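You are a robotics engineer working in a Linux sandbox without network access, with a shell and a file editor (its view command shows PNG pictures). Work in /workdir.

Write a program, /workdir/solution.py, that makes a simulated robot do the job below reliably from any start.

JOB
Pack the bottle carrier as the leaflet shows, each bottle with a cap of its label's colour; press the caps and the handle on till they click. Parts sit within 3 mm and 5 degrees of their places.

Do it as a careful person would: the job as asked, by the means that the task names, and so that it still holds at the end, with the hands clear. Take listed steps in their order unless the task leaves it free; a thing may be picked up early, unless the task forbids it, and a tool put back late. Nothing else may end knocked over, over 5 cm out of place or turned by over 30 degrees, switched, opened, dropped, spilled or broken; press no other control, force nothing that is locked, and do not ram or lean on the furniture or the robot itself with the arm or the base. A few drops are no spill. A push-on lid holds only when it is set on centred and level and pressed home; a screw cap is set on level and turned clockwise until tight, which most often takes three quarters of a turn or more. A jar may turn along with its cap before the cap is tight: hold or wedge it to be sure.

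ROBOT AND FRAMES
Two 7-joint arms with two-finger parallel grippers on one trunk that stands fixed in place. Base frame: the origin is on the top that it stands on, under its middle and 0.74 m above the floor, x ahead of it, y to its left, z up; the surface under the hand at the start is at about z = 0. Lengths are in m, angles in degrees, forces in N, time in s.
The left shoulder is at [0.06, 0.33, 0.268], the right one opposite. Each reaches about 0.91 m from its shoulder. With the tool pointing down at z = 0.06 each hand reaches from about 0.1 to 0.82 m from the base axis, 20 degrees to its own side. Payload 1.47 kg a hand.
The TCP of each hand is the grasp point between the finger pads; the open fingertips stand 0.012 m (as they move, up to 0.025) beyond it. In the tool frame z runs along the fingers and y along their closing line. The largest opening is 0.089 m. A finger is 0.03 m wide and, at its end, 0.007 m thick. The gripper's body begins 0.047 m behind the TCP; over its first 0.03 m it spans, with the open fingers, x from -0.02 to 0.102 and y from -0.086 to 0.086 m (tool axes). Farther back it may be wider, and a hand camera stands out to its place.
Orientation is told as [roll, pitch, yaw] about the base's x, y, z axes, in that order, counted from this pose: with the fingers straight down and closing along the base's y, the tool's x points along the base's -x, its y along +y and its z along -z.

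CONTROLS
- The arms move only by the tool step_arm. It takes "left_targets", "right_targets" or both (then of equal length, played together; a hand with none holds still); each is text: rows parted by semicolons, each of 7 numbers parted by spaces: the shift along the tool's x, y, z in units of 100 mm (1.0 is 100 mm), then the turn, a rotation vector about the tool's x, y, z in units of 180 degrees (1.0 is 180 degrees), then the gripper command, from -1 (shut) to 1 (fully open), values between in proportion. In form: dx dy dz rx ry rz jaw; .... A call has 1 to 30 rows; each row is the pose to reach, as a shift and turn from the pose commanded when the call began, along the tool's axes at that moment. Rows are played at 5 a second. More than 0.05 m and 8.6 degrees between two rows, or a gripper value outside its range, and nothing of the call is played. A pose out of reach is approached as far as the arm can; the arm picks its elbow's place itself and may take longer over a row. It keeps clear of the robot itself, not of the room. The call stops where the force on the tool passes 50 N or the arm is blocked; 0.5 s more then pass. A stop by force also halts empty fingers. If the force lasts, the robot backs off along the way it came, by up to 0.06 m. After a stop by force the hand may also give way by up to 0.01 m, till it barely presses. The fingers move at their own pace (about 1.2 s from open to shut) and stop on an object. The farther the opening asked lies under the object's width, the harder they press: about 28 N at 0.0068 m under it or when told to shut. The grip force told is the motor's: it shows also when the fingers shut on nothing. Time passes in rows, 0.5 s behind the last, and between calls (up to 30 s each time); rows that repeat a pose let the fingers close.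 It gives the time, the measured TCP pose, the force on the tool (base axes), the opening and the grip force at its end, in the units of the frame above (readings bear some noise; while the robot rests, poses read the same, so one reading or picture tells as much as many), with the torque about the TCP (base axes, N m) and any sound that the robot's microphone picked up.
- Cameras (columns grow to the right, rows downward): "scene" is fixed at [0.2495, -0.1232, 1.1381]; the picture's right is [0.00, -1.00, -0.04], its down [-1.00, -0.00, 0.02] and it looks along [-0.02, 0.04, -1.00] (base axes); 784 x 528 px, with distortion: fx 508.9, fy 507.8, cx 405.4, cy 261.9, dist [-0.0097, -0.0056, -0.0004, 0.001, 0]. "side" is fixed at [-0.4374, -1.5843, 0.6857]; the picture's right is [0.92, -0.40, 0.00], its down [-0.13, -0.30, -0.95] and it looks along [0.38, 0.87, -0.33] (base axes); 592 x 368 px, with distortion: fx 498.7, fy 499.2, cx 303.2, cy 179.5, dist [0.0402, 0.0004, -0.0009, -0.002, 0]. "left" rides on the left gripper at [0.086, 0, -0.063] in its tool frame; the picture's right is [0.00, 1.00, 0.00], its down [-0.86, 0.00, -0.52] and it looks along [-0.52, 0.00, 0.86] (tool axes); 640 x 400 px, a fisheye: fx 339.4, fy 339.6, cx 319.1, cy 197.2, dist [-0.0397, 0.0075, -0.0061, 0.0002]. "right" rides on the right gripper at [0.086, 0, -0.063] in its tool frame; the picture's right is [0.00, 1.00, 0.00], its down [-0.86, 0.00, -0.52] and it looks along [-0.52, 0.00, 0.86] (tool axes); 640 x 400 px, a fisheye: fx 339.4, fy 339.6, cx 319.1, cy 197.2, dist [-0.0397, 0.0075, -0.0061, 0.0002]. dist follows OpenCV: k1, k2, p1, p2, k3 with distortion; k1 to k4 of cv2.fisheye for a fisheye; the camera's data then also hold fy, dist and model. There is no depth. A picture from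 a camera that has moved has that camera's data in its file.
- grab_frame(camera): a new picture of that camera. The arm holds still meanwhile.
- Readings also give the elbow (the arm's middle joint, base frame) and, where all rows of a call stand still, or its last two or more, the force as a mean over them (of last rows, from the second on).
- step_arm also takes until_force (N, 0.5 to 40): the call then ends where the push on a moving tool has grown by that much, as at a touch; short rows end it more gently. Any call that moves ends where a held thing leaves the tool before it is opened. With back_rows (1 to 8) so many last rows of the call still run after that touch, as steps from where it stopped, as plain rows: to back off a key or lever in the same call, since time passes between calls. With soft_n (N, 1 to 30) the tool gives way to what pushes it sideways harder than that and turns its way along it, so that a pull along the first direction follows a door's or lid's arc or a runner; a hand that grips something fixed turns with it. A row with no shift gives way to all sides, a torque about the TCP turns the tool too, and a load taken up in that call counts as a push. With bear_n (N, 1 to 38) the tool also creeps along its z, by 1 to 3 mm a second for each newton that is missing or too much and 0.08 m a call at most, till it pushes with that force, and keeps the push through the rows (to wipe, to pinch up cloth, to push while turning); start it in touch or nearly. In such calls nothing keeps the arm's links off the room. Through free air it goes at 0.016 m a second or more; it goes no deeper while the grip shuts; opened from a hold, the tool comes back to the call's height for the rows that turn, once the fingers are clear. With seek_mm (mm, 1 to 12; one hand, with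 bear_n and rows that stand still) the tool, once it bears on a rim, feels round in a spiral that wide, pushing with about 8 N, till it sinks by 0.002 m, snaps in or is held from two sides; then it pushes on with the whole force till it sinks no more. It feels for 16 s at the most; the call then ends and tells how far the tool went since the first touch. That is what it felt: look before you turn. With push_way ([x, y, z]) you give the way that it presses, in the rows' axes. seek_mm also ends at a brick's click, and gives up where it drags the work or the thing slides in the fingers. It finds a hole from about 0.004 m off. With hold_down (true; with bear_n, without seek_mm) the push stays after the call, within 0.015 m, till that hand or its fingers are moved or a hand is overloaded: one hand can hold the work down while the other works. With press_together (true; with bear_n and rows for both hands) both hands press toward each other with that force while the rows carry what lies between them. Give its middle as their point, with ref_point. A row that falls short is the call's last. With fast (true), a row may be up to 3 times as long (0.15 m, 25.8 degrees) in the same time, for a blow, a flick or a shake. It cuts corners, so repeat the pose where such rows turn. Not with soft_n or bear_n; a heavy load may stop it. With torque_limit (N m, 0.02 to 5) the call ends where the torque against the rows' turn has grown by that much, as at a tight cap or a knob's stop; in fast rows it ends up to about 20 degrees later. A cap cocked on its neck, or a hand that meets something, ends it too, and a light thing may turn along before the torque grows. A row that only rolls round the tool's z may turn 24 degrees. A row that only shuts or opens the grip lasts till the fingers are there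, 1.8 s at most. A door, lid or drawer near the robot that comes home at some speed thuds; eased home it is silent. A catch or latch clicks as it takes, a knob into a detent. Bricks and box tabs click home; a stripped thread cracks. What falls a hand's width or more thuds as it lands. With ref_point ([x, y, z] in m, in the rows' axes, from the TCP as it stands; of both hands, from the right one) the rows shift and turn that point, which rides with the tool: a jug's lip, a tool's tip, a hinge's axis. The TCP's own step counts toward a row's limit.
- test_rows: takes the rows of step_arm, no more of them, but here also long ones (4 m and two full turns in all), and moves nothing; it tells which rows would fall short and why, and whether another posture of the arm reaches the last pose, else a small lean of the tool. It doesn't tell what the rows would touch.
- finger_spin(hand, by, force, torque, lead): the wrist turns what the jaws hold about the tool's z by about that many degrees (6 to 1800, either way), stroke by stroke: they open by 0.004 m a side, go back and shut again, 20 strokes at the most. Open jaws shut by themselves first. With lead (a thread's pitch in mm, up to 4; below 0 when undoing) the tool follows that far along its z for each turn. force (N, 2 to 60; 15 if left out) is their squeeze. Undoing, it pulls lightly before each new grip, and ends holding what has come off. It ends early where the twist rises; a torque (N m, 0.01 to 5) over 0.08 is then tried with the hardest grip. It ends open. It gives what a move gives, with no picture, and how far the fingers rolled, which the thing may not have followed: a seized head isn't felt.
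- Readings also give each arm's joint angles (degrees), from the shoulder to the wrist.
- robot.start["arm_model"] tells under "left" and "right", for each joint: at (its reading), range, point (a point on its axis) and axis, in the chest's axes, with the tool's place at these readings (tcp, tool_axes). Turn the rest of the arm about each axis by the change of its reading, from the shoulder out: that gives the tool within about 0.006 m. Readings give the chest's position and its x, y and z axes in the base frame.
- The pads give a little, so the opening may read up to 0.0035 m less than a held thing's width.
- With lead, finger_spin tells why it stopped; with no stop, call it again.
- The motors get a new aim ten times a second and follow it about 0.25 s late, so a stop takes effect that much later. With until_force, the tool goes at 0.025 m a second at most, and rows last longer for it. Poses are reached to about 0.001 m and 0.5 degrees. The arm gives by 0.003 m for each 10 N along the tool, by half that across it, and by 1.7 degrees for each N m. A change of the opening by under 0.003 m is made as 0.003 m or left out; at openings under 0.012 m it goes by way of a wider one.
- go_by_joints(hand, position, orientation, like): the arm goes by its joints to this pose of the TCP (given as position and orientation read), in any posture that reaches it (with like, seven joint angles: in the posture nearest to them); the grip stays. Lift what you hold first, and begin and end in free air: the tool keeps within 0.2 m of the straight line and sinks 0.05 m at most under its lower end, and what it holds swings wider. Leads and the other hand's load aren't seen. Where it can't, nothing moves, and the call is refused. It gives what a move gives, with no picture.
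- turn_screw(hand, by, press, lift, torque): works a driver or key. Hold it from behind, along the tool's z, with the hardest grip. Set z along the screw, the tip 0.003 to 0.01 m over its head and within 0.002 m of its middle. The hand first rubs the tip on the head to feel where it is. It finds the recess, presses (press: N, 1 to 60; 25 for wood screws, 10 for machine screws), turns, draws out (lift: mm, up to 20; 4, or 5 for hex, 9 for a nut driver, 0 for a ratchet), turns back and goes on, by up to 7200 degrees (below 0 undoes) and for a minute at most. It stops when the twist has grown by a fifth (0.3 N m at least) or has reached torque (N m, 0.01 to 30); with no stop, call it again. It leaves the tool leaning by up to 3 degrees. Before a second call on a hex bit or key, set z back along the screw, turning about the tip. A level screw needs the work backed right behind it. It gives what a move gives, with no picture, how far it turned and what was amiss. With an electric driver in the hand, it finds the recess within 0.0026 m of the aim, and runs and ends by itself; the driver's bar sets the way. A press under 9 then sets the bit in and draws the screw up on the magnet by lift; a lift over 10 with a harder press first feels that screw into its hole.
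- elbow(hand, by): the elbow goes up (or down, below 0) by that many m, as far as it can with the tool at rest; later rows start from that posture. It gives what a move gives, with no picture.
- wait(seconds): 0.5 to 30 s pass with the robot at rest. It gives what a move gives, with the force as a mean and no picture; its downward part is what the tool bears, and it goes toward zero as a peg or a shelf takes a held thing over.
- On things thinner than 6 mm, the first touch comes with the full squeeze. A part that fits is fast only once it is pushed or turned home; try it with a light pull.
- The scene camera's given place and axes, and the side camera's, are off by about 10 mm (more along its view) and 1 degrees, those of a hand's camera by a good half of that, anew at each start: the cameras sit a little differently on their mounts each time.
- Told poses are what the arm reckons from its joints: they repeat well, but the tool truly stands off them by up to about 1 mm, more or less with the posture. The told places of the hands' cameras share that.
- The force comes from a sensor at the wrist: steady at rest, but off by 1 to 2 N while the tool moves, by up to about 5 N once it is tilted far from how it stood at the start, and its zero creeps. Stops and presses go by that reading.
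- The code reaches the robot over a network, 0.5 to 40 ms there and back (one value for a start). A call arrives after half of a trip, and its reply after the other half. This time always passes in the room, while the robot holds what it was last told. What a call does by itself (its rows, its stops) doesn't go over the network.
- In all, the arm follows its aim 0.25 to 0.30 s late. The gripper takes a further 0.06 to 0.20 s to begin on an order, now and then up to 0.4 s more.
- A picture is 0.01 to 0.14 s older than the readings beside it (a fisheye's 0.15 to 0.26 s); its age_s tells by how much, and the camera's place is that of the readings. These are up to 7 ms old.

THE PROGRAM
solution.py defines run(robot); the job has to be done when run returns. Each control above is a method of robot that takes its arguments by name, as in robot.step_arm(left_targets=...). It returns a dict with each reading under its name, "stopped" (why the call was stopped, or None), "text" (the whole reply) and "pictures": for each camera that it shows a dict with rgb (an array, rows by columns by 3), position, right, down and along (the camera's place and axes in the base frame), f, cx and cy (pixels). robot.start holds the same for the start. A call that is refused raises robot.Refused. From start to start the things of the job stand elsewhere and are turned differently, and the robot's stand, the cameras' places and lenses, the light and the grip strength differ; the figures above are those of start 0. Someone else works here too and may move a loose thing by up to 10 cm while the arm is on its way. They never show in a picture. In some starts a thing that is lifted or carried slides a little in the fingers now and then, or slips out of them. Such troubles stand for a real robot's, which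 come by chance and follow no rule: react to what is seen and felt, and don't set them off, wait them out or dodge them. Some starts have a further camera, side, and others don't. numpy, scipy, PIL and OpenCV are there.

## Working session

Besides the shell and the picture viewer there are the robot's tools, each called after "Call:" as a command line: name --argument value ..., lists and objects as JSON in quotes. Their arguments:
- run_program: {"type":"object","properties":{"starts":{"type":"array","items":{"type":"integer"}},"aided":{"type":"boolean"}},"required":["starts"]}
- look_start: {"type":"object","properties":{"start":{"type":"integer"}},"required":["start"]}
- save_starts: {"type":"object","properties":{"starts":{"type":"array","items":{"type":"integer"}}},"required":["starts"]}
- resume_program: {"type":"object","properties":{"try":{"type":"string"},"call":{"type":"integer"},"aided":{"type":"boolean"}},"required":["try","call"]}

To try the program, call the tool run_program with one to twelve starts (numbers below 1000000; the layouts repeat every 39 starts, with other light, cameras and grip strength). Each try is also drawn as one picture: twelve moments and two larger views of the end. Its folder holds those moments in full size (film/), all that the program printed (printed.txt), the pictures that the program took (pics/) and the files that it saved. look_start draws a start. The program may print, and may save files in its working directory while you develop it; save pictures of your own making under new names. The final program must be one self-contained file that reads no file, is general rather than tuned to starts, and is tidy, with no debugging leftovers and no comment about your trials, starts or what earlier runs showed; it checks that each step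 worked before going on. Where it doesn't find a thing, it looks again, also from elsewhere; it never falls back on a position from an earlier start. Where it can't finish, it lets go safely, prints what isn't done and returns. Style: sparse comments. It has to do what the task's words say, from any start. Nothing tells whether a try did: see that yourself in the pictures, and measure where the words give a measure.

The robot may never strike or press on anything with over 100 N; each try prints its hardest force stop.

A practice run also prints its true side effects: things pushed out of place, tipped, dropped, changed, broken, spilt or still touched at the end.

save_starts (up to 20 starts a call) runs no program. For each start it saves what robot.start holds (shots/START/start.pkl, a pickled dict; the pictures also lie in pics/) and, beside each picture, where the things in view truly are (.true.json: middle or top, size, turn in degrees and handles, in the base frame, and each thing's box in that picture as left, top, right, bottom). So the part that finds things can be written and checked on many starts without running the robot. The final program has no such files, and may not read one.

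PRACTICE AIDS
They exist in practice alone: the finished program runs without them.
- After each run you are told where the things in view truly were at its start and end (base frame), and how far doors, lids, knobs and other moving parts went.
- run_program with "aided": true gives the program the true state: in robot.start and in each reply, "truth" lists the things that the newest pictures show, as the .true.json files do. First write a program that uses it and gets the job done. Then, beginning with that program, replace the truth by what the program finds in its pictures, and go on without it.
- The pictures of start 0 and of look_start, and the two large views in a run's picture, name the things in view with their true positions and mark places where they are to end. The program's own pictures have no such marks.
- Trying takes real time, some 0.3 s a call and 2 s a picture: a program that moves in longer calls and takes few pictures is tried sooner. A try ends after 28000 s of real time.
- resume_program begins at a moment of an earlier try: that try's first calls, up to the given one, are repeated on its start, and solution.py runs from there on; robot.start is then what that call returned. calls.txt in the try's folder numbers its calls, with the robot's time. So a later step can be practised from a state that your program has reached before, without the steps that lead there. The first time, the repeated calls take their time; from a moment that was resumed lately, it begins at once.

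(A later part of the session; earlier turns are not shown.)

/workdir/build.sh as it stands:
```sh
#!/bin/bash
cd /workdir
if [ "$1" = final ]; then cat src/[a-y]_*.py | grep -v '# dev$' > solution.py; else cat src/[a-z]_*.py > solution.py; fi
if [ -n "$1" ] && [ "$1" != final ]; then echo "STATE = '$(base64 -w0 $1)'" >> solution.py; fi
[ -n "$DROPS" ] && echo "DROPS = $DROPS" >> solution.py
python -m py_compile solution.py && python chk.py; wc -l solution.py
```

Call:
run_program --starts '[80,81,82,83,84,85,86,87,89,91,93,94]'

```text
start 80: the program ran to its end; ended at 971 s after 613 calls; force stops 0; side effects: none; picture: runs/053_start80/film.png
truly, at the start (base frame, m): wooden bottle carrier middle [0.229, -0.234, 0.089], turned 179.0 degrees; long divider middle [0.407, -0.417, 0.038], turned -116.0 degrees; short divider middle [0.335, -0.382, 0.038], turned -116.0 degrees; short divider middle [0.371, -0.4, 0.038], turned -116.0 degrees; oil bottle middle [0.102, 0.12, 0.063], turned 87.0 degrees; oil bottle middle [0.295, 0.03, 0.063], turned -43.0 degrees; vinegar bottle middle [0.284, 0.15, 0.063], turned -50.0 degrees; vinegar bottle middle [0.056, -0.088, 0.063], turned 115.0 degrees; must bottle middle [0.377, -0.168, 0.063], turned -58.0 degrees; must bottle middle [0.487, 0.03, 0.063], turned 46.0 degrees; green bottle cap middle [0.203, -0.374, 0.014], turned -151.0 degrees; green bottle cap middle [0.322, -0.548, 0.014], turned 81.0 degrees; red bottle cap middle [0.128, -0.608, 0.014], turned 119.0 degrees; red bottle cap middle [0.296, -0.494, 0.014], turned -100.0 degrees; blue bottle cap middle [0.251, -0.347, 0.014], turned -101.0 degrees; blue bottle cap middle [0.392, -0.611, 0.014], turned -178.0 degrees
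truly, at the end (base frame, m): wooden bottle carrier middle [0.229, -0.233, 0.089], turned -180.0 degrees; long divider middle [0.229, -0.233, 0.038], turned -179.0 degrees; short divider middle [0.204, -0.234, 0.038], turned -90.0 degrees; short divider middle [0.253, -0.233, 0.038], turned -90.0 degrees; oil bottle middle [0.18, -0.209, 0.071], turned 118.0 degrees; oil bottle middle [0.181, -0.258, 0.071], turned -118.0 degrees; vinegar bottle middle [0.23, -0.259, 0.071], turned -123.0 degrees; vinegar bottle middle [0.229, -0.209, 0.071], turned 116.0 degrees; must bottle middle [0.277, -0.257, 0.071], turned -58.0 degrees; must bottle middle [0.278, -0.208, 0.071], turned -9.0 degrees; green bottle cap middle [0.18, -0.209, 0.124], turned -90.0 degrees; green bottle cap middle [0.181, -0.258, 0.124], turned 141.0 degrees; red bottle cap middle [0.23, -0.259, 0.124], turned -155.0 degrees; red bottle cap middle [0.229, -0.209, 0.124], turned -25.0 degrees; blue bottle cap middle [0.278, -0.208, 0.124], turned -71.0 degrees; blue bottle cap middle [0.277, -0.257, 0.124], turned -119.0 degrees
The carrier is packed.

start 81: the program ran to its end; ended at 972 s after 616 calls; force stops 0; side effects: none; picture: runs/053_start81/film.png
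truly, at the start (base frame, m): wooden bottle carrier middle [0.394, 0.28, 0.089], turned 77.0 degrees; long divider middle [0.352, 0.029, 0.038], turned -95.0 degrees; short divider middle [0.272, 0.035, 0.038], turned -95.0 degrees; short divider middle [0.312, 0.032, 0.038], turned -95.0 degrees; oil bottle middle [0.227, 0.444, 0.063], turned -115.0 degrees; oil bottle middle [0.242, 0.608, 0.063], turned -58.0 degrees; vinegar bottle middle [0.265, 0.245, 0.063], turned -21.0 degrees; vinegar bottle middle [0.501, 0.505, 0.063], turned -135.0 degrees; must bottle middle [0.144, 0.456, 0.063], turned -169.0 degrees; must bottle middle [0.078, 0.568, 0.063], turned -147.0 degrees; green bottle cap middle [0.222, 0.141, 0.014], turned 25.0 degrees; green bottle cap middle [0.163, 0.184, 0.014], turned -106.0 degrees; red bottle cap middle [0.134, 0.067, 0.014], turned -92.0 degrees; red bottle cap middle [0.144, -0.042, 0.014], turned -60.0 degrees; blue bottle cap middle [0.393, -0.113, 0.014], turned 5.0 degrees; blue bottle cap middle [0.35, -0.169, 0.014], turned 164.0 degrees
truly, at the end (base frame, m): wooden bottle carrier middle [0.397, 0.28, 0.089], turned 78.0 degrees; long divider middle [0.397, 0.28, 0.038], turned -102.0 degrees; short divider middle [0.402, 0.304, 0.038], turned -12.0 degrees; short divider middle [0.392, 0.256, 0.038], turned -12.0 degrees; oil bottle middle [0.431, 0.322, 0.071], turned 158.0 degrees; oil bottle middle [0.384, 0.333, 0.071], turned -70.0 degrees; vinegar bottle middle [0.421, 0.275, 0.071], turned -34.0 degrees; vinegar bottle middle [0.373, 0.285, 0.071], turned -56.0 degrees; must bottle middle [0.411, 0.228, 0.071], turned 163.0 degrees; must bottle middle [0.363, 0.237, 0.071], turned 51.0 degrees; green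 bottle cap middle [0.384, 0.333, 0.124], turned 145.0 degrees; green bottle cap middle [0.431, 0.322, 0.124], turned -88.0 degrees; red bottle cap middle [0.373, 0.285, 0.124], turned -29.0 degrees; red bottle cap middle [0.421, 0.275, 0.124], turned -27.0 degrees; blue bottle cap middle [0.411, 0.228, 0.124], turned 98.0 degrees; blue bottle cap middle [0.363, 0.237, 0.124], turned 166.0 degrees
green cap: the green cap is not where it was
The carrier is packed.

start 82: the program ran to its end; ended at 5505 s after 3887 calls; force stops 0; side effects: none; picture: runs/053_start82/film.png
truly, at the start (base frame, m): wooden bottle carrier middle [0.308, -0.093, 0.089], turned -89.0 degrees; long divider middle [0.344, -0.294, 0.038], turned -94.0 degrees; short divider middle [0.264, -0.287, 0.038], turned -94.0 degrees; short divider middle [0.304, -0.29, 0.038], turned -94.0 degrees; oil bottle middle [0.226, 0.154, 0.063], turned -72.0 degrees; oil bottle middle [0.459, -0.002, 0.063], turned 156.0 degrees; vinegar bottle middle [0.34, 0.288, 0.063], turned -83.0 degrees; vinegar bottle middle [0.272, 0.048, 0.063], turned -57.0 degrees; must bottle middle [0.105, 0.227, 0.063], turned -169.0 degrees; must bottle middle [0.209, 0.363, 0.063], turned -164.0 degrees; green bottle cap middle [0.204, -0.34, 0.014], turned 149.0 degrees; green bottle cap middle [0.381, -0.422, 0.014], turned -128.0 degrees; red bottle cap middle [0.471, -0.331, 0.014], turned 178.0 degrees; red bottle cap middle [0.181, -0.009, 0.014], turned -170.0 degrees; blue bottle cap middle [0.151, -0.198, 0.014], turned 101.0 degrees; blue bottle cap middle [0.415, -0.171, 0.014], turned 112.0 degrees
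truly, at the end (base frame, m): wooden bottle carrier middle [0.31, -0.093, 0.089], turned -89.0 degrees; long divider middle [0.31, -0.093, 0.038], turned -89.0 degrees; short divider middle [0.31, -0.118, 0.038], turned -179.0 degrees; short divider middle [0.309, -0.069, 0.038], turned 1.0 degrees; oil bottle middle [0.332, -0.045, 0.071], turned -71.0 degrees; oil bottle middle [0.285, -0.044, 0.071], turned 171.0 degrees; vinegar bottle middle [0.333, -0.093, 0.071], turned -117.0 degrees; vinegar bottle middle [0.286, -0.093, 0.071], turned -40.0 degrees; must bottle middle [0.334, -0.143, 0.071], turned -79.0 degrees; must bottle middle [0.287, -0.142, 0.071], turned 129.0 degrees; green bottle cap middle [0.332, -0.045, 0.124], turned 120.0 degrees; green bottle cap middle [0.285, -0.044, 0.124], turned -56.0 degrees; red bottle cap middle [0.286, -0.093, 0.124], turned -135.0 degrees; red bottle cap middle [0.333, -0.093, 0.124], turned 176.0 degrees; blue bottle cap middle [0.334, -0.143, 0.124], turned 117.0 degrees; blue bottle cap middle [0.287, -0.142, 0.124], turned 178.0 degrees
short divider: the right arm stopped in row 5 (right hand): the held thing left the tool; the commanded pose is now the measured one
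The short divider fell
short divider: the short divider is not where it was
green bottle: the right arm stopped in row 4 (right hand): the held thing left the tool; the commanded pose is now the measured one
The green bottle fell
red bottle: the left arm stopped in row 4 (left hand): the held thing left the tool; the commanded pose is now the measured one
The red bottle fell
handle: it is not in its seat
handle: the handle was not found where it was looked for
handle: the handle was not found where it was looked for
handle: the handle was not found where it was looked for
handle: the handle was not found where it was looked for
handle: the handle was not found where it was looked for
handle: the handle was not found where it was looked for
handle: the handle was not found where it was looked for
handle: the handle was not found where it was looked for
Stopped: the handle failed too often
Not done: handle

start 83: the program ran to its end; ended at 962 s after 619 calls; force stops 0; side effects: none; picture: runs/053_start83/film.png
truly, at the start (base frame, m): wooden bottle carrier middle [0.235, 0.076, 0.089], turned -177.0 degrees; long divider middle [0.36, -0.197, 0.038], turned -71.0 degrees; short divider middle [0.284, -0.223, 0.038], turned -71.0 degrees; short divider middle [0.322, -0.21, 0.038], turned -71.0 degrees; oil bottle middle [0.408, 0.449, 0.063], turned -47.0 degrees; oil bottle middle [0.466, 0.346, 0.063], turned -177.0 degrees; vinegar bottle middle [0.228, 0.441, 0.063], turned 131.0 degrees; vinegar bottle middle [0.463, 0.246, 0.063], turned -80.0 degrees; must bottle middle [0.273, 0.318, 0.063], turned 54.0 degrees; must bottle middle [0.117, 0.199, 0.063], turned -154.0 degrees; green bottle cap middle [0.182, -0.037, 0.014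], turned 171.0 degrees; green bottle cap middle [0.408, 0.143, 0.014], turned 24.0 degrees; red bottle cap middle [0.3, -0.34, 0.014], turned -145.0 degrees; red bottle cap middle [0.31, -0.047, 0.014], turned -59.0 degrees; blue bottle cap middle [0.131, -0.204, 0.014], turned -158.0 degrees; blue bottle cap middle [0.086, -0.053, 0.014], turned 139.0 degrees
truly, at the end (base frame, m): wooden bottle carrier middle [0.236, 0.074, 0.089], turned -177.0 degrees; long divider middle [0.237, 0.075, 0.038], turned -177.0 degrees; short divider middle [0.212, 0.073, 0.038], turned -87.0 degrees; short divider middle [0.261, 0.076, 0.038], turned -87.0 degrees; oil bottle middle [0.286, 0.053, 0.071], turned -44.0 degrees; oil bottle middle [0.284, 0.1, 0.071], turned 156.0 degrees; vinegar bottle middle [0.239, 0.051, 0.071], turned 14.0 degrees; vinegar bottle middle [0.236, 0.098, 0.071], turned -49.0 degrees; must bottle middle [0.186, 0.097, 0.071], turned -92.0 degrees; must bottle middle [0.188, 0.047, 0.071], turned -151.0 degrees; green bottle cap middle [0.286, 0.053, 0.124], turned 129.0 degrees; green bottle cap middle [0.284, 0.1, 0.124], turned -3.0 degrees; red bottle cap middle [0.239, 0.051, 0.124], turned -97.0 degrees; red bottle cap middle [0.236, 0.098, 0.124], turned -43.0 degrees; blue bottle cap middle [0.186, 0.097, 0.124], turned 175.0 degrees; blue bottle cap middle [0.188, 0.047, 0.124], turned -172.0 degrees
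The carrier is packed.

start 84: the program ran to its end; ended at 1005 s after 629 calls; force stops 0; side effects: none; picture: runs/053_start84/film.png
truly, at the start (base frame, m): wooden bottle carrier middle [0.248, -0.024, 0.089], turned -89.0 degrees; long divider middle [0.413, -0.223, 0.038], turned -90.0 degrees; short divider middle [0.333, -0.222, 0.038], turned -90.0 degrees; short divider middle [0.373, -0.222, 0.038], turned -90.0 degrees; oil bottle middle [0.191, 0.201, 0.063], turned 179.0 degrees; oil bottle middle [0.564, 0.306, 0.063], turned -56.0 degrees; vinegar bottle middle [0.218, 0.402, 0.063], turned 101.0 degrees; vinegar bottle middle [0.417, 0.22, 0.063], turned 57.0 degrees; must bottle middle [0.339, 0.183, 0.063], turned -73.0 degrees; must bottle middle [0.03, 0.159, 0.063], turned 63.0 degrees; green bottle cap middle [0.467, -0.005, 0.014], turned -131.0 degrees; green bottle cap middle [0.251, -0.214, 0.014], turned -133.0 degrees; red bottle cap middle [0.274, -0.259, 0.014], turned 84.0 degrees; red bottle cap middle [0.355, 0.094, 0.014], turned -105.0 degrees; blue bottle cap middle [0.182, -0.163, 0.014], turned -179.0 degrees; blue bottle cap middle [0.49, -0.244, 0.014], turned 128.0 degrees
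truly, at the end (base frame, m): wooden bottle carrier middle [0.25, -0.024, 0.089], turned -88.0 degrees; long divider middle [0.25, -0.024, 0.038], turned -88.0 degrees; short divider middle [0.249, 0.001, 0.038], turned -178.0 degrees; short divider middle [0.251, -0.048, 0.038], turned -178.0 degrees; oil bottle middle [0.224, 0.024, 0.071], turned 120.0 degrees; oil bottle middle [0.273, 0.025, 0.071], turned 169.0 degrees; vinegar bottle middle [0.275, -0.022, 0.071], turned 28.0 degrees; vinegar bottle middle [0.224, -0.024, 0.071], turned -31.0 degrees; must bottle middle [0.227, -0.073, 0.071], turned -98.0 degrees; must bottle middle [0.276, -0.071, 0.071], turned -163.0 degrees; green bottle cap middle [0.224, 0.024, 0.124], turned -145.0 degrees; green bottle cap middle [0.273, 0.025, 0.124], turned -17.0 degrees; red bottle cap middle [0.275, -0.022, 0.124], turned 125.0 degrees; red bottle cap middle [0.224, -0.024, 0.124], turned -104.0 degrees; blue bottle cap middle [0.276, -0.071, 0.124], turned 122.0 degrees; blue bottle cap middle [0.227, -0.073, 0.124], turned 178.0 degrees
The carrier is packed.

start 85: the program ran to its end; ended at 973 s after 620 calls; force stops 0; side effects: none; picture: runs/053_start85/film.png
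truly, at the start (base frame, m): wooden bottle carrier middle [0.32, 0.093, 0.089], turned -95.0 degrees; long divider middle [0.465, -0.107, 0.038], turned -103.0 degrees; short divider middle [0.387, -0.09, 0.038], turned -103.0 degrees; short divider middle [0.426, -0.099, 0.038], turned -103.0 degrees; oil bottle middle [0.083, 0.151, 0.063], turned -172.0 degrees; oil bottle middle [0.204, 0.393, 0.063], turned -99.0 degrees; vinegar bottle middle [0.353, 0.286, 0.063], turned 168.0 degrees; vinegar bottle middle [0.45, 0.283, 0.063], turned 178.0 degrees; must bottle middle [0.282, 0.331, 0.063], turned -179.0 degrees; must bottle middle [0.146, 0.463, 0.063], turned 153.0 degrees; green bottle cap middle [0.214, 0.012, 0.014], turned 146.0 degrees; green bottle cap middle [0.426, 0.0, 0.014], turned 36.0 degrees; red bottle cap middle [0.184, 0.149, 0.014], turned 149.0 degrees; red bottle cap middle [0.222, 0.221, 0.014], turned 23.0 degrees; blue bottle cap middle [0.374, -0.268, 0.014], turned 73.0 degrees; blue bottle cap middle [0.217, -0.149, 0.014], turned 89.0 degrees
truly, at the end (base frame, m): wooden bottle carrier middle [0.408, 0.132, 0.089], turned -97.0 degrees; long divider middle [0.408, 0.132, 0.038], turned -97.0 degrees; short divider middle [0.405, 0.107, 0.038], turned -7.0 degrees; short divider middle [0.411, 0.156, 0.038], turned 173.0 degrees; oil bottle middle [0.39, 0.182, 0.071], turned 167.0 degrees; oil bottle middle [0.438, 0.176, 0.071], turned 179.0 degrees; vinegar bottle middle [0.384, 0.134, 0.071], turned 71.0 degrees; vinegar bottle middle [0.432, 0.129, 0.071], turned 140.0 degrees; must bottle middle [0.377, 0.085, 0.071], turned 114.0 degrees; must bottle middle [0.427, 0.08, 0.071], turned 130.0 degrees; green bottle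 cap middle [0.39, 0.182, 0.124], turned -131.0 degrees; green bottle cap middle [0.438, 0.176, 0.124], turned 104.0 degrees; red bottle cap middle [0.384, 0.134, 0.124], turned 157.0 degrees; red bottle cap middle [0.432, 0.129, 0.124], turned 46.0 degrees; blue bottle cap middle [0.377, 0.085, 0.124], turned 127.0 degrees; blue bottle cap middle [0.427, 0.08, 0.124], turned 80.0 degrees
The carrier is packed.

start 86: the program ran to its end; ended at 947 s after 614 calls; force stops 0; side effects: none; picture: runs/053_start86/film.png
truly, at the start (base frame, m): wooden bottle carrier middle [0.301, 0.067, 0.089], turned -93.0 degrees; long divider middle [0.369, -0.18, 0.038], turned -84.0 degrees; short divider middle [0.289, -0.187, 0.038], turned -84.0 degrees; short divider middle [0.329, -0.184, 0.038], turned -84.0 degrees; oil bottle middle [0.44, 0.072, 0.063], turned -154.0 degrees; oil bottle middle [0.288, 0.448, 0.063], turned -138.0 degrees; vinegar bottle middle [0.18, 0.263, 0.063], turned -118.0 degrees; vinegar bottle middle [0.226, 0.339, 0.063], turned -112.0 degrees; must bottle middle [0.317, 0.273, 0.063], turned 117.0 degrees; must bottle middle [0.157, 0.041, 0.063], turned 148.0 degrees; green bottle cap middle [0.415, -0.058, 0.014], turned -2.0 degrees; green bottle cap middle [0.247, -0.092, 0.014], turned -17.0 degrees; red bottle cap middle [0.346, -0.303, 0.014], turned 176.0 degrees; red bottle cap middle [0.08, 0.027, 0.014], turned -180.0 degrees; blue bottle cap middle [0.11, -0.2, 0.014], turned -9.0 degrees; blue bottle cap middle [0.461, -0.035, 0.014], turned 97.0 degrees
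truly, at the end (base frame, m): wooden bottle carrier middle [0.303, 0.067, 0.089], turned -93.0 degrees; long divider middle [0.303, 0.068, 0.038], turned -93.0 degrees; short divider middle [0.305, 0.092, 0.038], turned -3.0 degrees; short divider middle [0.302, 0.043, 0.038], turned 177.0 degrees; oil bottle middle [0.281, 0.117, 0.071], turned -141.0 degrees; oil bottle middle [0.331, 0.114, 0.071], turned 144.0 degrees; vinegar bottle middle [0.328, 0.067, 0.071], turned -135.0 degrees; vinegar bottle middle [0.279, 0.068, 0.071], turned 127.0 degrees; must bottle middle [0.277, 0.02, 0.071], turned 68.0 degrees; must bottle middle [0.325, 0.017, 0.071], turned 116.0 degrees; green bottle cap middle [0.331, 0.114, 0.124], turned -20.0 degrees; green bottle cap middle [0.281, 0.117, 0.124], turned -39.0 degrees; red bottle cap middle [0.279, 0.068, 0.124], turned -113.0 degrees; red bottle cap middle [0.328, 0.067, 0.124], turned -159.0 degrees; blue bottle cap middle [0.325, 0.017, 0.124], turned -11.0 degrees; blue bottle cap middle [0.277, 0.02, 0.124], turned 109.0 degrees
The carrier is packed.

start 87: the program ran to its end; ended at 569 s after 371 calls; force stops 0; side effects: none; picture: runs/053_start87/film.png
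truly, at the start (base frame, m): wooden bottle carrier middle [0.167, 0.04, 0.089], turned -174.0 degrees; long divider middle [0.371, -0.225, 0.038], turned -94.0 degrees; short divider middle [0.291, -0.219, 0.038], turned -94.0 degrees; short divider middle [0.331, -0.222, 0.038], turned -94.0 degrees; oil bottle middle [0.21, 0.29, 0.063], turned -90.0 degrees; oil bottle middle [0.228, 0.423, 0.063], turned -180.0 degrees; vinegar bottle middle [0.457, 0.294, 0.063], turned -130.0 degrees; vinegar bottle middle [0.232, -0.075, 0.063], turned 44.0 degrees; must bottle middle [0.309, -0.04, 0.063], turned -147.0 degrees; must bottle middle [0.178, 0.164, 0.063], turned -72.0 degrees; green bottle cap middle [0.223, -0.281, 0.014], turned 9.0 degrees; green bottle cap middle [0.34, -0.102, 0.014], turned -6.0 degrees; red bottle cap middle [0.173, -0.324, 0.014], turned -179.0 degrees; red bottle cap middle [0.161, -0.138, 0.014], turned 82.0 degrees; blue bottle cap middle [0.416, -0.017, 0.014], turned -160.0 degrees; blue bottle cap middle [0.359, -0.352, 0.014], turned 142.0 degrees
truly, at the end (base frame, m): wooden bottle carrier middle [0.167, 0.041, 0.089], turned -174.0 degrees; long divider middle [0.167, 0.041, 0.038], turned -174.0 degrees; short divider middle [0.489, -0.517, 0.008], turned -119.0 degrees; short divider middle [0.47, -0.474, 0.003], turned 120.0 degrees; oil bottle middle [0.21, 0.29, 0.063], turned -90.0 degrees; oil bottle middle [0.228, 0.423, 0.063], turned -180.0 degrees; vinegar bottle middle [0.457, 0.294, 0.063], turned -130.0 degrees; vinegar bottle middle [0.233, -0.075, 0.063], turned 45.0 degrees; must bottle middle [0.309, -0.04, 0.063], turned -147.0 degrees; must bottle middle [0.178, 0.164, 0.063], turned -72.0 degrees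; green bottle cap middle [0.223, -0.281, 0.014], turned 9.0 degrees; green bottle cap middle [0.34, -0.102, 0.014], turned -6.0 degrees; red bottle cap middle [0.173, -0.324, 0.014], turned -179.0 degrees; red bottle cap middle [0.161, -0.138, 0.014], turned 82.0 degrees; blue bottle cap middle [0.416, -0.017, 0.014], turned -160.0 degrees; blue bottle cap middle [0.359, -0.352, 0.014], turned 142.0 degrees
short divider: the right arm stopped in row 6 (right hand): the held thing left the tool; the commanded pose is now the measured one
The short divider fell
short divider: the fingers did not close on the short divider
short divider: the right arm stopped in row 5 (right hand): the arm was blocked (hand on something outside); the commanded pose is now the measured one
short divider: the right arm stopped in row 8 (right hand): the arm was blocked (forearm on something outside); the commanded pose is now the measured one
short divider: the right arm stopped in row 5 (right hand): the arm was blocked (forearm on something outside); the commanded pose is now the measured one
short divider: the right arm stopped in row 5 (right hand): the arm was blocked (forearm on something outside); the commanded pose is now the measured one
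short divider: the right arm stopped in row 5 (right hand): the arm was blocked; the commanded pose is now the measured one
short divider: the right arm stopped in row 5 (right hand): the arm was blocked (forearm on something outside); the commanded pose is now the measured one
short divider: the fingers did not close on the short divider
Stopped: the short divider failed too often
Not done: short divider, short divider, green bottle, green bottle, red bottle, red bottle, blue bottle, blue bottle, green cap, green cap, red cap, red cap, blue cap, blue cap, handle

start 89: the program ran to its end; ended at 1003 s after 628 calls; force stops 0; side effects: none; picture: runs/053_start89/film.png
truly, at the start (base frame, m): wooden bottle carrier middle [0.295, 0.15, 0.089], turned -90.0 degrees; long divider middle [0.451, -0.106, 0.038], turned -93.0 degrees; short divider middle [0.371, -0.102, 0.038], turned -93.0 degrees; short divider middle [0.411, -0.104, 0.038], turned -93.0 degrees; oil bottle middle [0.394, 0.108, 0.063], turned 112.0 degrees; oil bottle middle [0.16, 0.415, 0.063], turned 48.0 degrees; vinegar bottle middle [0.278, 0.283, 0.063], turned 7.0 degrees; vinegar bottle middle [0.395, 0.217, 0.063], turned 173.0 degrees; must bottle middle [0.235, 0.352, 0.063], turned -33.0 degrees; must bottle middle [0.277, 0.478, 0.063], turned -167.0 degrees; green bottle cap middle [0.144, -0.166, 0.014], turned 175.0 degrees; green bottle cap middle [0.192, 0.126, 0.014], turned 133.0 degrees; red bottle cap middle [0.21, -0.099, 0.014], turned 175.0 degrees; red bottle cap middle [0.087, -0.024, 0.014], turned -56.0 degrees; blue bottle cap middle [0.335, -0.028, 0.014], turned 62.0 degrees; blue bottle cap middle [0.363, -0.223, 0.014], turned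 -20.0 degrees
truly, at the end (base frame, m): wooden bottle carrier middle [0.297, 0.15, 0.089], turned -91.0 degrees; long divider middle [0.297, 0.15, 0.038], turned -91.0 degrees; short divider middle [0.297, 0.174, 0.038], turned -1.0 degrees; short divider middle [0.297, 0.125, 0.038], turned 180.0 degrees; oil bottle middle [0.273, 0.2, 0.071], turned -173.0 degrees; oil bottle middle [0.323, 0.197, 0.071], turned -42.0 degrees; vinegar bottle middle [0.322, 0.149, 0.071], turned 99.0 degrees; vinegar bottle middle [0.273, 0.149, 0.071], turned 82.0 degrees; must bottle middle [0.322, 0.1, 0.071], turned 11.0 degrees; must bottle middle [0.273, 0.102, 0.071], turned 103.0 degrees; green bottle cap middle [0.323, 0.197, 0.124], turned 84.0 degrees; green bottle cap middle [0.273, 0.2, 0.124], turned -138.0 degrees; red bottle cap middle [0.273, 0.149, 0.124], turned 173.0 degrees; red bottle cap middle [0.322, 0.149, 0.124], turned -42.0 degrees; blue bottle cap middle [0.273, 0.102, 0.124], turned 90.0 degrees; blue bottle cap middle [0.322, 0.101, 0.124], turned 9.0 degrees
The carrier is packed.

start 91: the program ran to its end; ended at 971 s after 622 calls; force stops 0; side effects: none; picture: runs/053_start91/film.png
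truly, at the start (base frame, m): wooden bottle carrier middle [0.279, -0.111, 0.089], turned -97.0 degrees; long divider middle [0.456, -0.262, 0.038], turned -83.0 degrees; short divider middle [0.377, -0.272, 0.038], turned -83.0 degrees; short divider middle [0.416, -0.267, 0.038], turned -83.0 degrees; oil bottle middle [0.402, 0.033, 0.063], turned 147.0 degrees; oil bottle middle [0.365, 0.121, 0.063], turned -161.0 degrees; vinegar bottle middle [0.262, 0.224, 0.063], turned -3.0 degrees; vinegar bottle middle [0.267, 0.151, 0.063], turned -83.0 degrees; must bottle middle [0.165, 0.319, 0.063], turned -21.0 degrees; must bottle middle [0.236, 0.382, 0.063], turned -105.0 degrees; green bottle cap middle [0.196, 0.029, 0.014], turned -19.0 degrees; green bottle cap middle [0.225, 0.096, 0.014], turned -103.0 degrees; red bottle cap middle [0.088, -0.191, 0.014], turned -109.0 degrees; red bottle cap middle [0.242, -0.277, 0.014], turned -89.0 degrees; blue bottle cap middle [0.217, -0.44, 0.014], turned 51.0 degrees; blue bottle cap middle [0.159, -0.189, 0.014], turned 106.0 degrees
truly, at the end (base frame, m): wooden bottle carrier middle [0.282, -0.11, 0.089], turned -97.0 degrees; long divider middle [0.282, -0.11, 0.038], turned -97.0 degrees; short divider middle [0.285, -0.086, 0.038], turned 173.0 degrees; short divider middle [0.279, -0.134, 0.038], turned 173.0 degrees; oil bottle middle [0.263, -0.059, 0.071], turned 154.0 degrees; oil bottle middle [0.313, -0.065, 0.071], turned -123.0 degrees; vinegar bottle middle [0.305, -0.114, 0.071], turned -24.0 degrees; vinegar bottle middle [0.259, -0.107, 0.071], turned -45.0 degrees; must bottle middle [0.301, -0.161, 0.071], turned 32.0 degrees; must bottle middle [0.252, -0.155, 0.071], turned -172.0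 degrees; green bottle cap middle [0.313, -0.066, 0.124], turned 20.0 degrees; green bottle cap middle [0.263, -0.059, 0.124], turned -125.0 degrees; red bottle cap middle [0.305, -0.114, 0.124], turned -130.0 degrees; red bottle cap middle [0.259, -0.107, 0.124], turned -21.0 degrees; blue bottle cap middle [0.252, -0.155, 0.124], turned 145.0 degrees; blue bottle cap middle [0.301, -0.161, 0.124], turned 41.0 degrees
handle: the handle did not go in
The carrier is packed.

start 93: the program ran to its end; ended at 982 s after 623 calls; force stops 0; side effects: none; picture: runs/053_start93/film.png
truly, at the start (base frame, m): wooden bottle carrier middle [0.295, -0.25, 0.089], turned -90.0 degrees; long divider middle [0.415, -0.501, 0.038], turned -78.0 degrees; short divider middle [0.336, -0.518, 0.038], turned -78.0 degrees; short divider middle [0.376, -0.509, 0.038], turned -78.0 degrees; oil bottle middle [0.142, -0.202, 0.063], turned -102.0 degrees; oil bottle middle [0.206, 0.067, 0.063], turned 85.0 degrees; vinegar bottle middle [0.285, -0.012, 0.063], turned 93.0 degrees; vinegar bottle middle [0.212, -0.053, 0.063], turned -167.0 degrees; must bottle middle [0.027, -0.121, 0.063], turned -108.0 degrees; must bottle middle [0.361, -0.071, 0.063], turned 44.0 degrees; green bottle cap middle [0.206, -0.571, 0.014], turned 170.0 degrees; green bottle cap middle [0.11, -0.547, 0.014], turned 80.0 degrees; red bottle cap middle [0.153, -0.267, 0.014], turned -77.0 degrees; red bottle cap middle [0.211, -0.191, 0.014], turned -101.0 degrees; blue bottle cap middle [0.536, -0.582, 0.014], turned -50.0 degrees; blue bottle cap middle [0.392, -0.37, 0.014], turned -141.0 degrees
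truly, at the end (base frame, m): wooden bottle carrier middle [0.316, -0.326, 0.089], turned -89.0 degrees; long divider middle [0.316, -0.326, 0.038], turned 91.0 degrees; short divider middle [0.316, -0.302, 0.038], turned 0.0 degrees; short divider middle [0.316, -0.351, 0.038], turned 1.0 degrees; oil bottle middle [0.341, -0.278, 0.071], turned 154.0 degrees; oil bottle middle [0.292, -0.277, 0.071], turned 86.0 degrees; vinegar bottle middle [0.34, -0.325, 0.071], turned 34.0 degrees; vinegar bottle middle [0.292, -0.327, 0.071], turned 29.0 degrees; must bottle middle [0.341, -0.375, 0.071], turned -152.0 degrees; must bottle middle [0.291, -0.374, 0.071], turned -60.0 degrees; green bottle cap middle [0.292, -0.277, 0.124], turned -100.0 degrees; green bottle cap middle [0.341, -0.278, 0.124], turned 125.0 degrees; red bottle cap middle [0.34, -0.325, 0.124], turned -122.0 degrees; red bottle cap middle [0.292, -0.327, 0.124], turned -157.0 degrees; blue bottle cap middle [0.291, -0.374, 0.124], turned -64.0 degrees; blue bottle cap middle [0.341, -0.375, 0.124], turned -125.0 degrees
The carrier is packed.

start 94: the program ran to its end; ended at 999 s after 636 calls; force stops 0; side effects: none; picture: runs/053_start94/film.png
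truly, at the start (base frame, m): wooden bottle carrier middle [0.289, 0.261, 0.089], turned -89.0 degrees; long divider middle [0.446, -0.022, 0.038], turned -115.0 degrees; short divider middle [0.374, 0.012, 0.038], turned -115.0 degrees; short divider middle [0.41, -0.005, 0.038], turned -115.0 degrees; oil bottle middle [0.197, 0.651, 0.063], turned 138.0 degrees; oil bottle middle [0.427, 0.365, 0.063], turned 40.0 degrees; vinegar bottle middle [0.328, 0.523, 0.063], turned 134.0 degrees; vinegar bottle middle [0.436, 0.568, 0.063], turned -63.0 degrees; must bottle middle [0.186, 0.292, 0.063], turned 116.0 degrees; must bottle middle [0.056, 0.532, 0.063], turned -41.0 degrees; green bottle cap middle [0.186, 0.163, 0.014], turned -140.0 degrees; green bottle cap middle [0.317, 0.04, 0.014], turned -133.0 degrees; red bottle cap middle [0.295, -0.057, 0.014], turned 93.0 degrees; red bottle cap middle [0.068, 0.175, 0.014], turned -8.0 degrees; blue bottle cap middle [0.443, 0.147, 0.014], turned -179.0 degrees; blue bottle cap middle [0.407, 0.197, 0.014], turned -90.0 degrees
truly, at the end (base frame, m): wooden bottle carrier middle [0.292, 0.261, 0.089], turned -89.0 degrees; long divider middle [0.292, 0.261, 0.038], turned 91.0 degrees; short divider middle [0.292, 0.286, 0.038], turned 1.0 degrees; short divider middle [0.293, 0.237, 0.038], turned 1.0 degrees; oil bottle middle [0.316, 0.311, 0.071], turned 35.0 degrees; oil bottle middle [0.268, 0.309, 0.071], turned 98.0 degrees; vinegar bottle middle [0.316, 0.261, 0.071], turned 105.0 degrees; vinegar bottle middle [0.268, 0.26, 0.071], turned 159.0 degrees; must bottle middle [0.318, 0.212, 0.071], turned 174.0 degrees; must bottle middle [0.269, 0.212, 0.071], turned 173.0 degrees; green bottle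 cap middle [0.316, 0.311, 0.124], turned -65.0 degrees; green bottle cap middle [0.268, 0.309, 0.124], turned -71.0 degrees; red bottle cap middle [0.268, 0.26, 0.124], turned 153.0 degrees; red bottle cap middle [0.316, 0.261, 0.124], turned 68.0 degrees; blue bottle cap middle [0.269, 0.212, 0.124], turned 168.0 degrees; blue bottle cap middle [0.318, 0.212, 0.124], turned -150.0 degrees
green cap: the green cap is not where it was
The carrier is packed.
```

View /workdir/runs/053_start82/film.png

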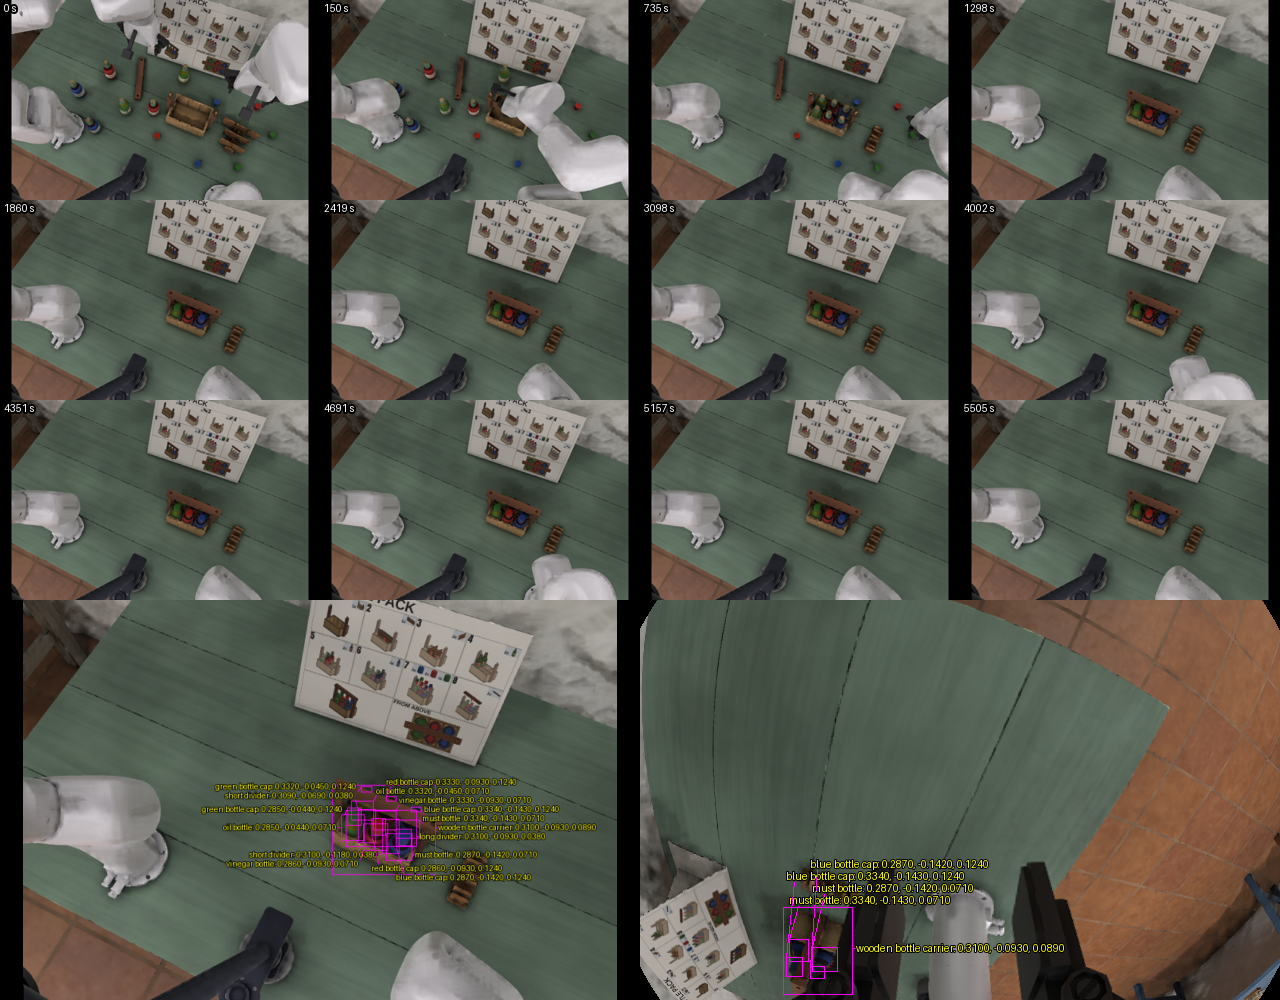

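View /workdir/runs/053_start87/film.png

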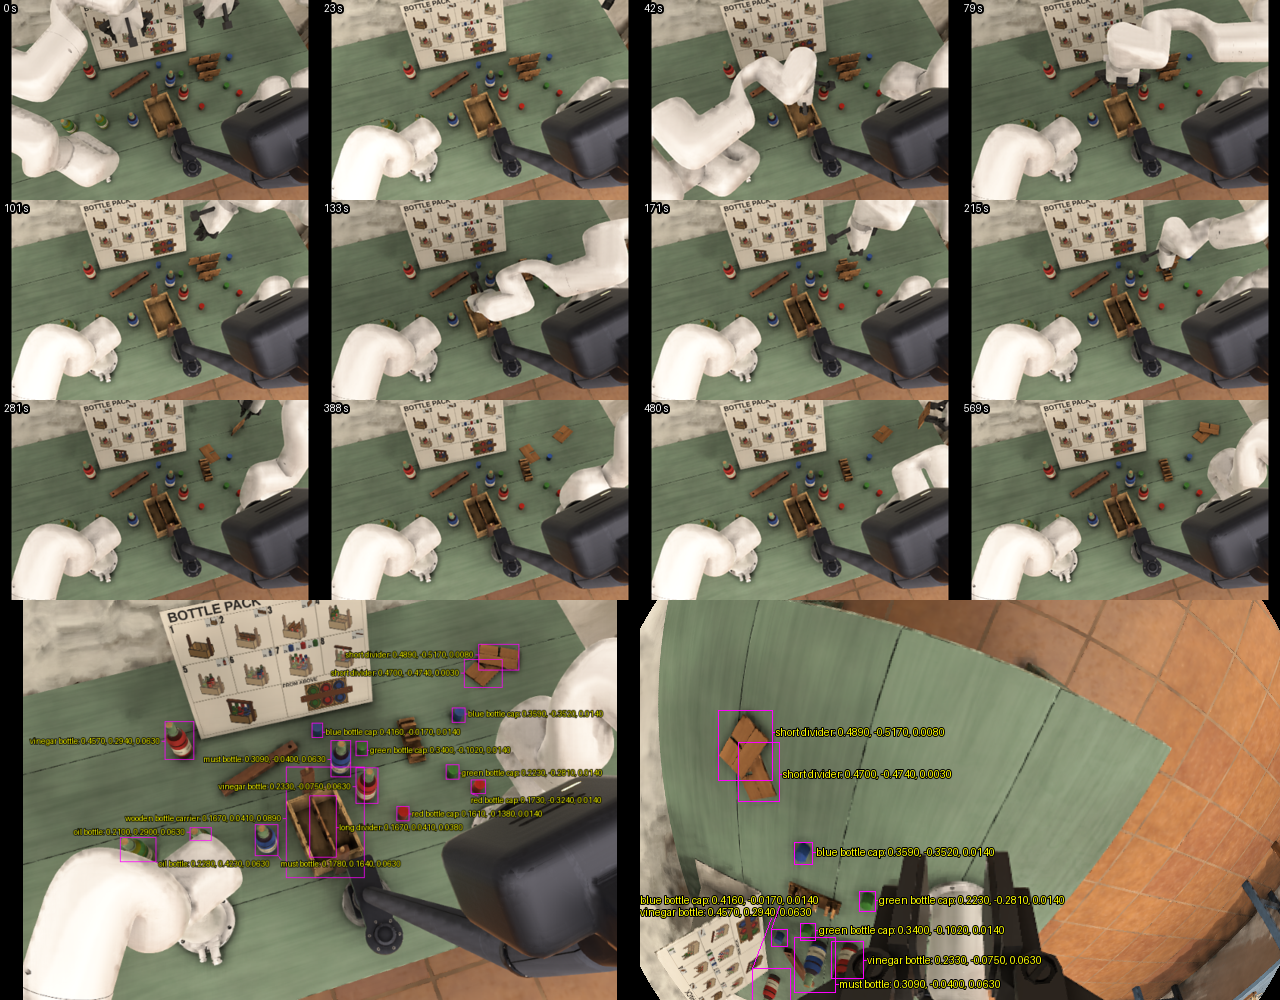

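```bash
cd /workdir; ./build.sh | tail -1; ls runs/053_start82/pics | wc -l; ls runs/053_start87/pics | wc -l
```

```text
2309 solution.py
972
100
```

Call:
run_program --starts '[87]'

```text
start 87: the program ran to its end; ended at 939 s after 574 calls; force stops 0; side effects: none; picture: runs/054_start87/film.png
truly, at the start (base frame, m): wooden bottle carrier middle [0.167, 0.04, 0.089], turned -174.0 degrees; long divider middle [0.371, -0.225, 0.038], turned -94.0 degrees; short divider middle [0.291, -0.219, 0.038], turned -94.0 degrees; short divider middle [0.331, -0.222, 0.038], turned -94.0 degrees; oil bottle middle [0.21, 0.29, 0.063], turned -90.0 degrees; oil bottle middle [0.228, 0.423, 0.063], turned -180.0 degrees; vinegar bottle middle [0.457, 0.294, 0.063], turned -130.0 degrees; vinegar bottle middle [0.232, -0.075, 0.063], turned 44.0 degrees; must bottle middle [0.309, -0.04, 0.063], turned -147.0 degrees; must bottle middle [0.178, 0.164, 0.063], turned -72.0 degrees; green bottle cap middle [0.223, -0.281, 0.014], turned 9.0 degrees; green bottle cap middle [0.34, -0.102, 0.014], turned -6.0 degrees; red bottle cap middle [0.173, -0.324, 0.014], turned -179.0 degrees; red bottle cap middle [0.161, -0.138, 0.014], turned 82.0 degrees; blue bottle cap middle [0.416, -0.017, 0.014], turned -160.0 degrees; blue bottle cap middle [0.359, -0.352, 0.014], turned 142.0 degrees
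truly, at the end (base frame, m): wooden bottle carrier middle [0.166, 0.041, 0.089], turned -174.0 degrees; long divider middle [0.166, 0.041, 0.038], turned -174.0 degrees; short divider middle [0.364, -0.46, 0.003], turned 83.0 degrees; short divider middle [0.499, -0.352, 0.003], turned 90.0 degrees; oil bottle middle [0.21, 0.29, 0.063], turned -90.0 degrees; oil bottle middle [0.228, 0.423, 0.063], turned -180.0 degrees; vinegar bottle middle [0.457, 0.294, 0.063], turned -130.0 degrees; vinegar bottle middle [0.232, -0.075, 0.063], turned 44.0 degrees; must bottle middle [0.309, -0.04, 0.063], turned -147.0 degrees; must bottle middle [0.178, 0.164, 0.063], turned -72.0 degrees; green bottle cap middle [0.223, -0.281, 0.014], turned 9.0 degrees; green bottle cap middle [0.34, -0.102, 0.014], turned -6.0 degrees; red bottle cap middle [0.173, -0.324, 0.014], turned -179.0 degrees; red bottle cap middle [0.161, -0.138, 0.014], turned 82.0 degrees; blue bottle cap middle [0.416, -0.017, 0.014], turned -160.0 degrees; blue bottle cap middle [0.359, -0.352, 0.014], turned 142.0 degrees
long divider: the right arm stopped in row 4 (right hand): the held thing left the tool; the commanded pose is now the measured on
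The long divider fell
short divider: the short divider could not be taken in a way that suits its seat
short divider: the fingers did not close on the short divider
short divider: the fingers did not close on the short divider
Stopped: dev limit
Not done: short divider, short divider, green bottle, green bottle, red bottle, red bottle, blue bottle, blue bottle, green cap, g
```

```bash
cd /workdir; grep -vE "elbow|peck|rim|measure carrier|grip 0\.0" runs/054_start87/log.txt | cut -c1-165 | sed -n 4,95p
```

```text
[37 t54 p10] calibrate left [-0.04  3.18  5.14  0.68 -0.13  0.12] [167.06  40.79   0.     0.     0.     5.92]
[69 t96 p14] calibrate right [ 0.19 -1.54  0.18  0.03  0.28 -0.89] [166.37  40.25   0.     0.     0.     6.03]
[69 t96 p14] prepare ('green', 'red', 'blue') lea(471,36) rac(332,-225) rbot(461,296) bbot(312,-41) gcap(340,-103) bcap(417,-18) bcap(359,-355) han(363,136) car(166,
[69 t96 p14] pack long divider
[76 t106 p15] go_over ===== long divider right lon(370,-226) direct [ 0.34 23.49  0.07 62.42 30.  ]
[80 t115 p16] measure long divider [-1.2  -0.49  0.04 -0.01 -0.   -0.48]
[83 t119 p16] grip 0 0.0047 26.5
[83 t119 p16] slot ('long', 0.04) False
[84 t120 p16] !! long divider: the right arm stopped in row 4 (right hand): the held thing left the tool; the commanded pose is now the measured one
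[84 t120 p16] pack long divider
[85 t121 p16] grip 0 0.0 22.6
[85 t121 p16] !! The long divider fell
[89 t125 p17] slot ('long', 0.04) True
[89 t125 p17] see right +rac(331,-222) -rac(331,-223)
[94 t134 p18] go_over ===== long divider right lon(371,-226) direct [ 0.34 23.44  0.07 61.92 30.  ]
[98 t144 p19] measure long divider [ 1.05  0.29  0.06  0.   -0.   -0.  ]
[101 t148 p19] grip 0 0.0053 26.6
[101 t148 p19] slot ('long', 0.04) False
[107 t156 p20]    end -3.3
[111 t163 p21] go_to_seat [  0.4   69.32   0.16 -63.49  30.1 ]
[126 t178 p21]    level 0.0 at [-1.05  0.67 55.09] rot [ 0.3  -0.01  0.14] F [ 0.25 -0.43 -0.1 ] M [0.07 0.   0.04]
[127 t179 p21]    down 1.2 at [-1.43  1.02 36.  ] rot [ 0.22 -0.01  0.09] F [ 0.12 -1.62 -1.6 ] M [ 0.22 -0.08  0.11]
[132 t186 p21] grip 0 0.0 22.3
[135 t196 p21]    height 2.7
[135 t196 p21] pack short divider
[139 t200 p22] go_over ===== short divider right sho(291,-219) INDIRECT [ 0.27 30.29  0.07 55.26  0.  ]
[143 t211 p23] measure short divider [-1.1  -0.   -0.21  0.   -0.   -0.24]
[146 t214 p23] grip 0 0.0047 25.5
[146 t214 p23] slot ('short', -0.04) False
[154 t224 p24]    end -0.4
[158 t237 p24] set_down sho(500,-455) [  0.48 -17.95   0.26 -42.05   0.2 ]
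[162 t240 p25] go_over ===== short divider right sho(501,-456) INDIRECT [  0.48 -18.     0.06 -42.27  -0.  ]
[166 t249 p26] measure short divider [-1.39 -0.15 -0.36 -0.   -0.    0.57]
[169 t253 p26] grip 0 0.0047 26.4
[174 t257 p27]    end -0.4
[178 t270 p27] set_down sho(500,-455) [  0.48 -17.95   0.26 -42.05   0.1 ]
[182 t273 p28] go_over ===== short divider right sho(502,-454) INDIRECT [  0.48 -17.75   0.06 -42.48   0.  ]
[186 t282 p29] measure short divider [ 0.33 -0.78 -0.08  0.   -0.   -0.11]
[189 t286 p29] grip 0 0.0047 26.6
[194 t290 p30]    end 0.1
[198 t303 p30] set_down sho(500,-455) [  0.48 -17.88   0.26 -42.12   0.1 ]
[202 t306 p31] go_over ===== short divider right sho(503,-456) INDIRECT [  0.48 -18.     0.06 -42.4   -0.  ]
[206 t315 p32] measure short divider [-1.7  -0.85 -0.12  0.   -0.    0.19]
[209 t319 p32] grip 0 0.0047 26.4
[214 t323 p33]    end 0.2
[218 t336 p33] set_down sho(500,-455) [  0.48 -17.9    0.26 -42.1    0.1 ]
[222 t339 p34] go_over ===== short divider right sho(501,-457) INDIRECT [  0.48 -18.15   0.06 -41.78  -0.  ]
[226 t348 p35] measure short divider [-1.62 -0.39 -0.03  0.03 -0.    0.03]
[229 t352 p35] grip 0 0.0047 26.7
[234 t356 p36]    end -0.0
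[238 t369 p36] set_down sho(500,-455) [  0.48 -17.93   0.26 -42.07   0.1 ]
[242 t372 p37] go_over ===== short divider right sho(503,-456) INDIRECT [  0.48 -18.03   0.06 -42.28  -0.  ]
[246 t381 p38] measure short divider [-3.3  -0.44 -0.08 -0.03 -0.    0.38]
[249 t384 p38] grip 0 0.0047 26.3
[254 t389 p39]    end 0.2
[258 t402 p39] set_down sho(500,-455) [  0.47 -17.88   0.26 -42.12   0.1 ]
[268 t413 p41] go_over ===== short divider right sho(329,-221) INDIRECT [ 0.3  26.31  0.07 59.29  0.  ]
[272 t423 p42] measure short divider [-2.22 -0.38 -0.14  0.01 -0.   -0.44]
[275 t427 p42] grip 0 0.0047 25.8
[275 t427 p42] slot ('short', 0.0) False
[283 t435 p43]    end -0.6
[287 t449 p43] set_down sho(359,-525) [  0.38 -32.82   0.26   2.82  -0.1 ]
[298 t460 p45] go_over ===== short divider right sho^^(362,-522) INDIRECT [  0.39 -27.79   0.02  -2.21 -30.  ]
[304 t472 p45] grip 0 0.0601 26.8
[310 t482 p46] check_load 0.86 [ -17.79   30.58   37.33  -29.56 -110.59 -110.48] 0.0601
[314 t497 p46] set_down sho^(330,-525) [  0.35 -29.71   0.28 -60.27  60.15]
[314 t497 p46] !! short divider: the short divider could not be taken in a way that suits its seat
[314 t497 p46] pack short divider
[321 t505 p47] go_over ===== short divider right sho^(328,-523) INDIRECT [  0.38 -30.86   0.09  30.91 -30.  ]
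[327 t517 p47] grip 0 0.0047 26.5
[337 t540 p48] set_down sho(395,-560) [  0.37 -37.97   0.25  37.97  59.9 ]
[341 t544 p49] go_over ===== short divider right sho(394,-562) INDIRECT [  0.43 -32.87   0.06  32.94  -0.  ]
[345 t553 p50] measure short divider [-0.05 -0.01 -0.11  0.02 -0.   -0.03]
[348 t557 p50] grip 0 0.0047 26.1
[354 t563 p51]    end -0.4
[358 t577 p51] set_down sho(360,-525) [  0.38 -32.83   0.26   2.83   0.1 ]
[362 t579 p52] go_over ===== short divider right sho(361,-526) INDIRECT [  0.38 -32.89   0.06   2.87   0.  ]
[366 t588 p53] measure short divider [-1.83  0.07 -0.35 -0.01 -0.   -0.14]
[369 t592 p53] grip 0 0.0047 26.3
[374 t597 p54]    end -0.5
[379 t612 p54] set_down sho(360,-525) [  0.38 -32.83   0.26   2.83  -0.  ]
[383 t614 p55] go_over ===== short divider right sho(362,-526) INDIRECT [  0.39 -32.75   0.06   2.56  -0.  ]
[387 t624 p56] measure short divider [-0.2  -0.37  0.11  0.02  0.    0.03]
[390 t627 p56] grip 0 0.0047 26.7
[395 t631 p57]    end -0.1
[399 t644 p57] set_down sho(360,-525) [  0.38 -32.83   0.26   2.83  -0.1 ]
[403 t647 p58] go_over ===== short divider right sho(357,-531) INDIRECT [  0.38 -33.84   0.06   3.59   0.  ]
[407 t656 p59] measure short divider [-0.71 -0.54 -0.01  0.02 -0.   -0.29]
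[410 t660 p59] grip 0 0.0 23.2
[411 t661 p59] !! short divider: the fingers did not close on the short divider
[411 t661 p59] pack short divider
[418 t668 p60] see right +sho^^(505,-454)
```

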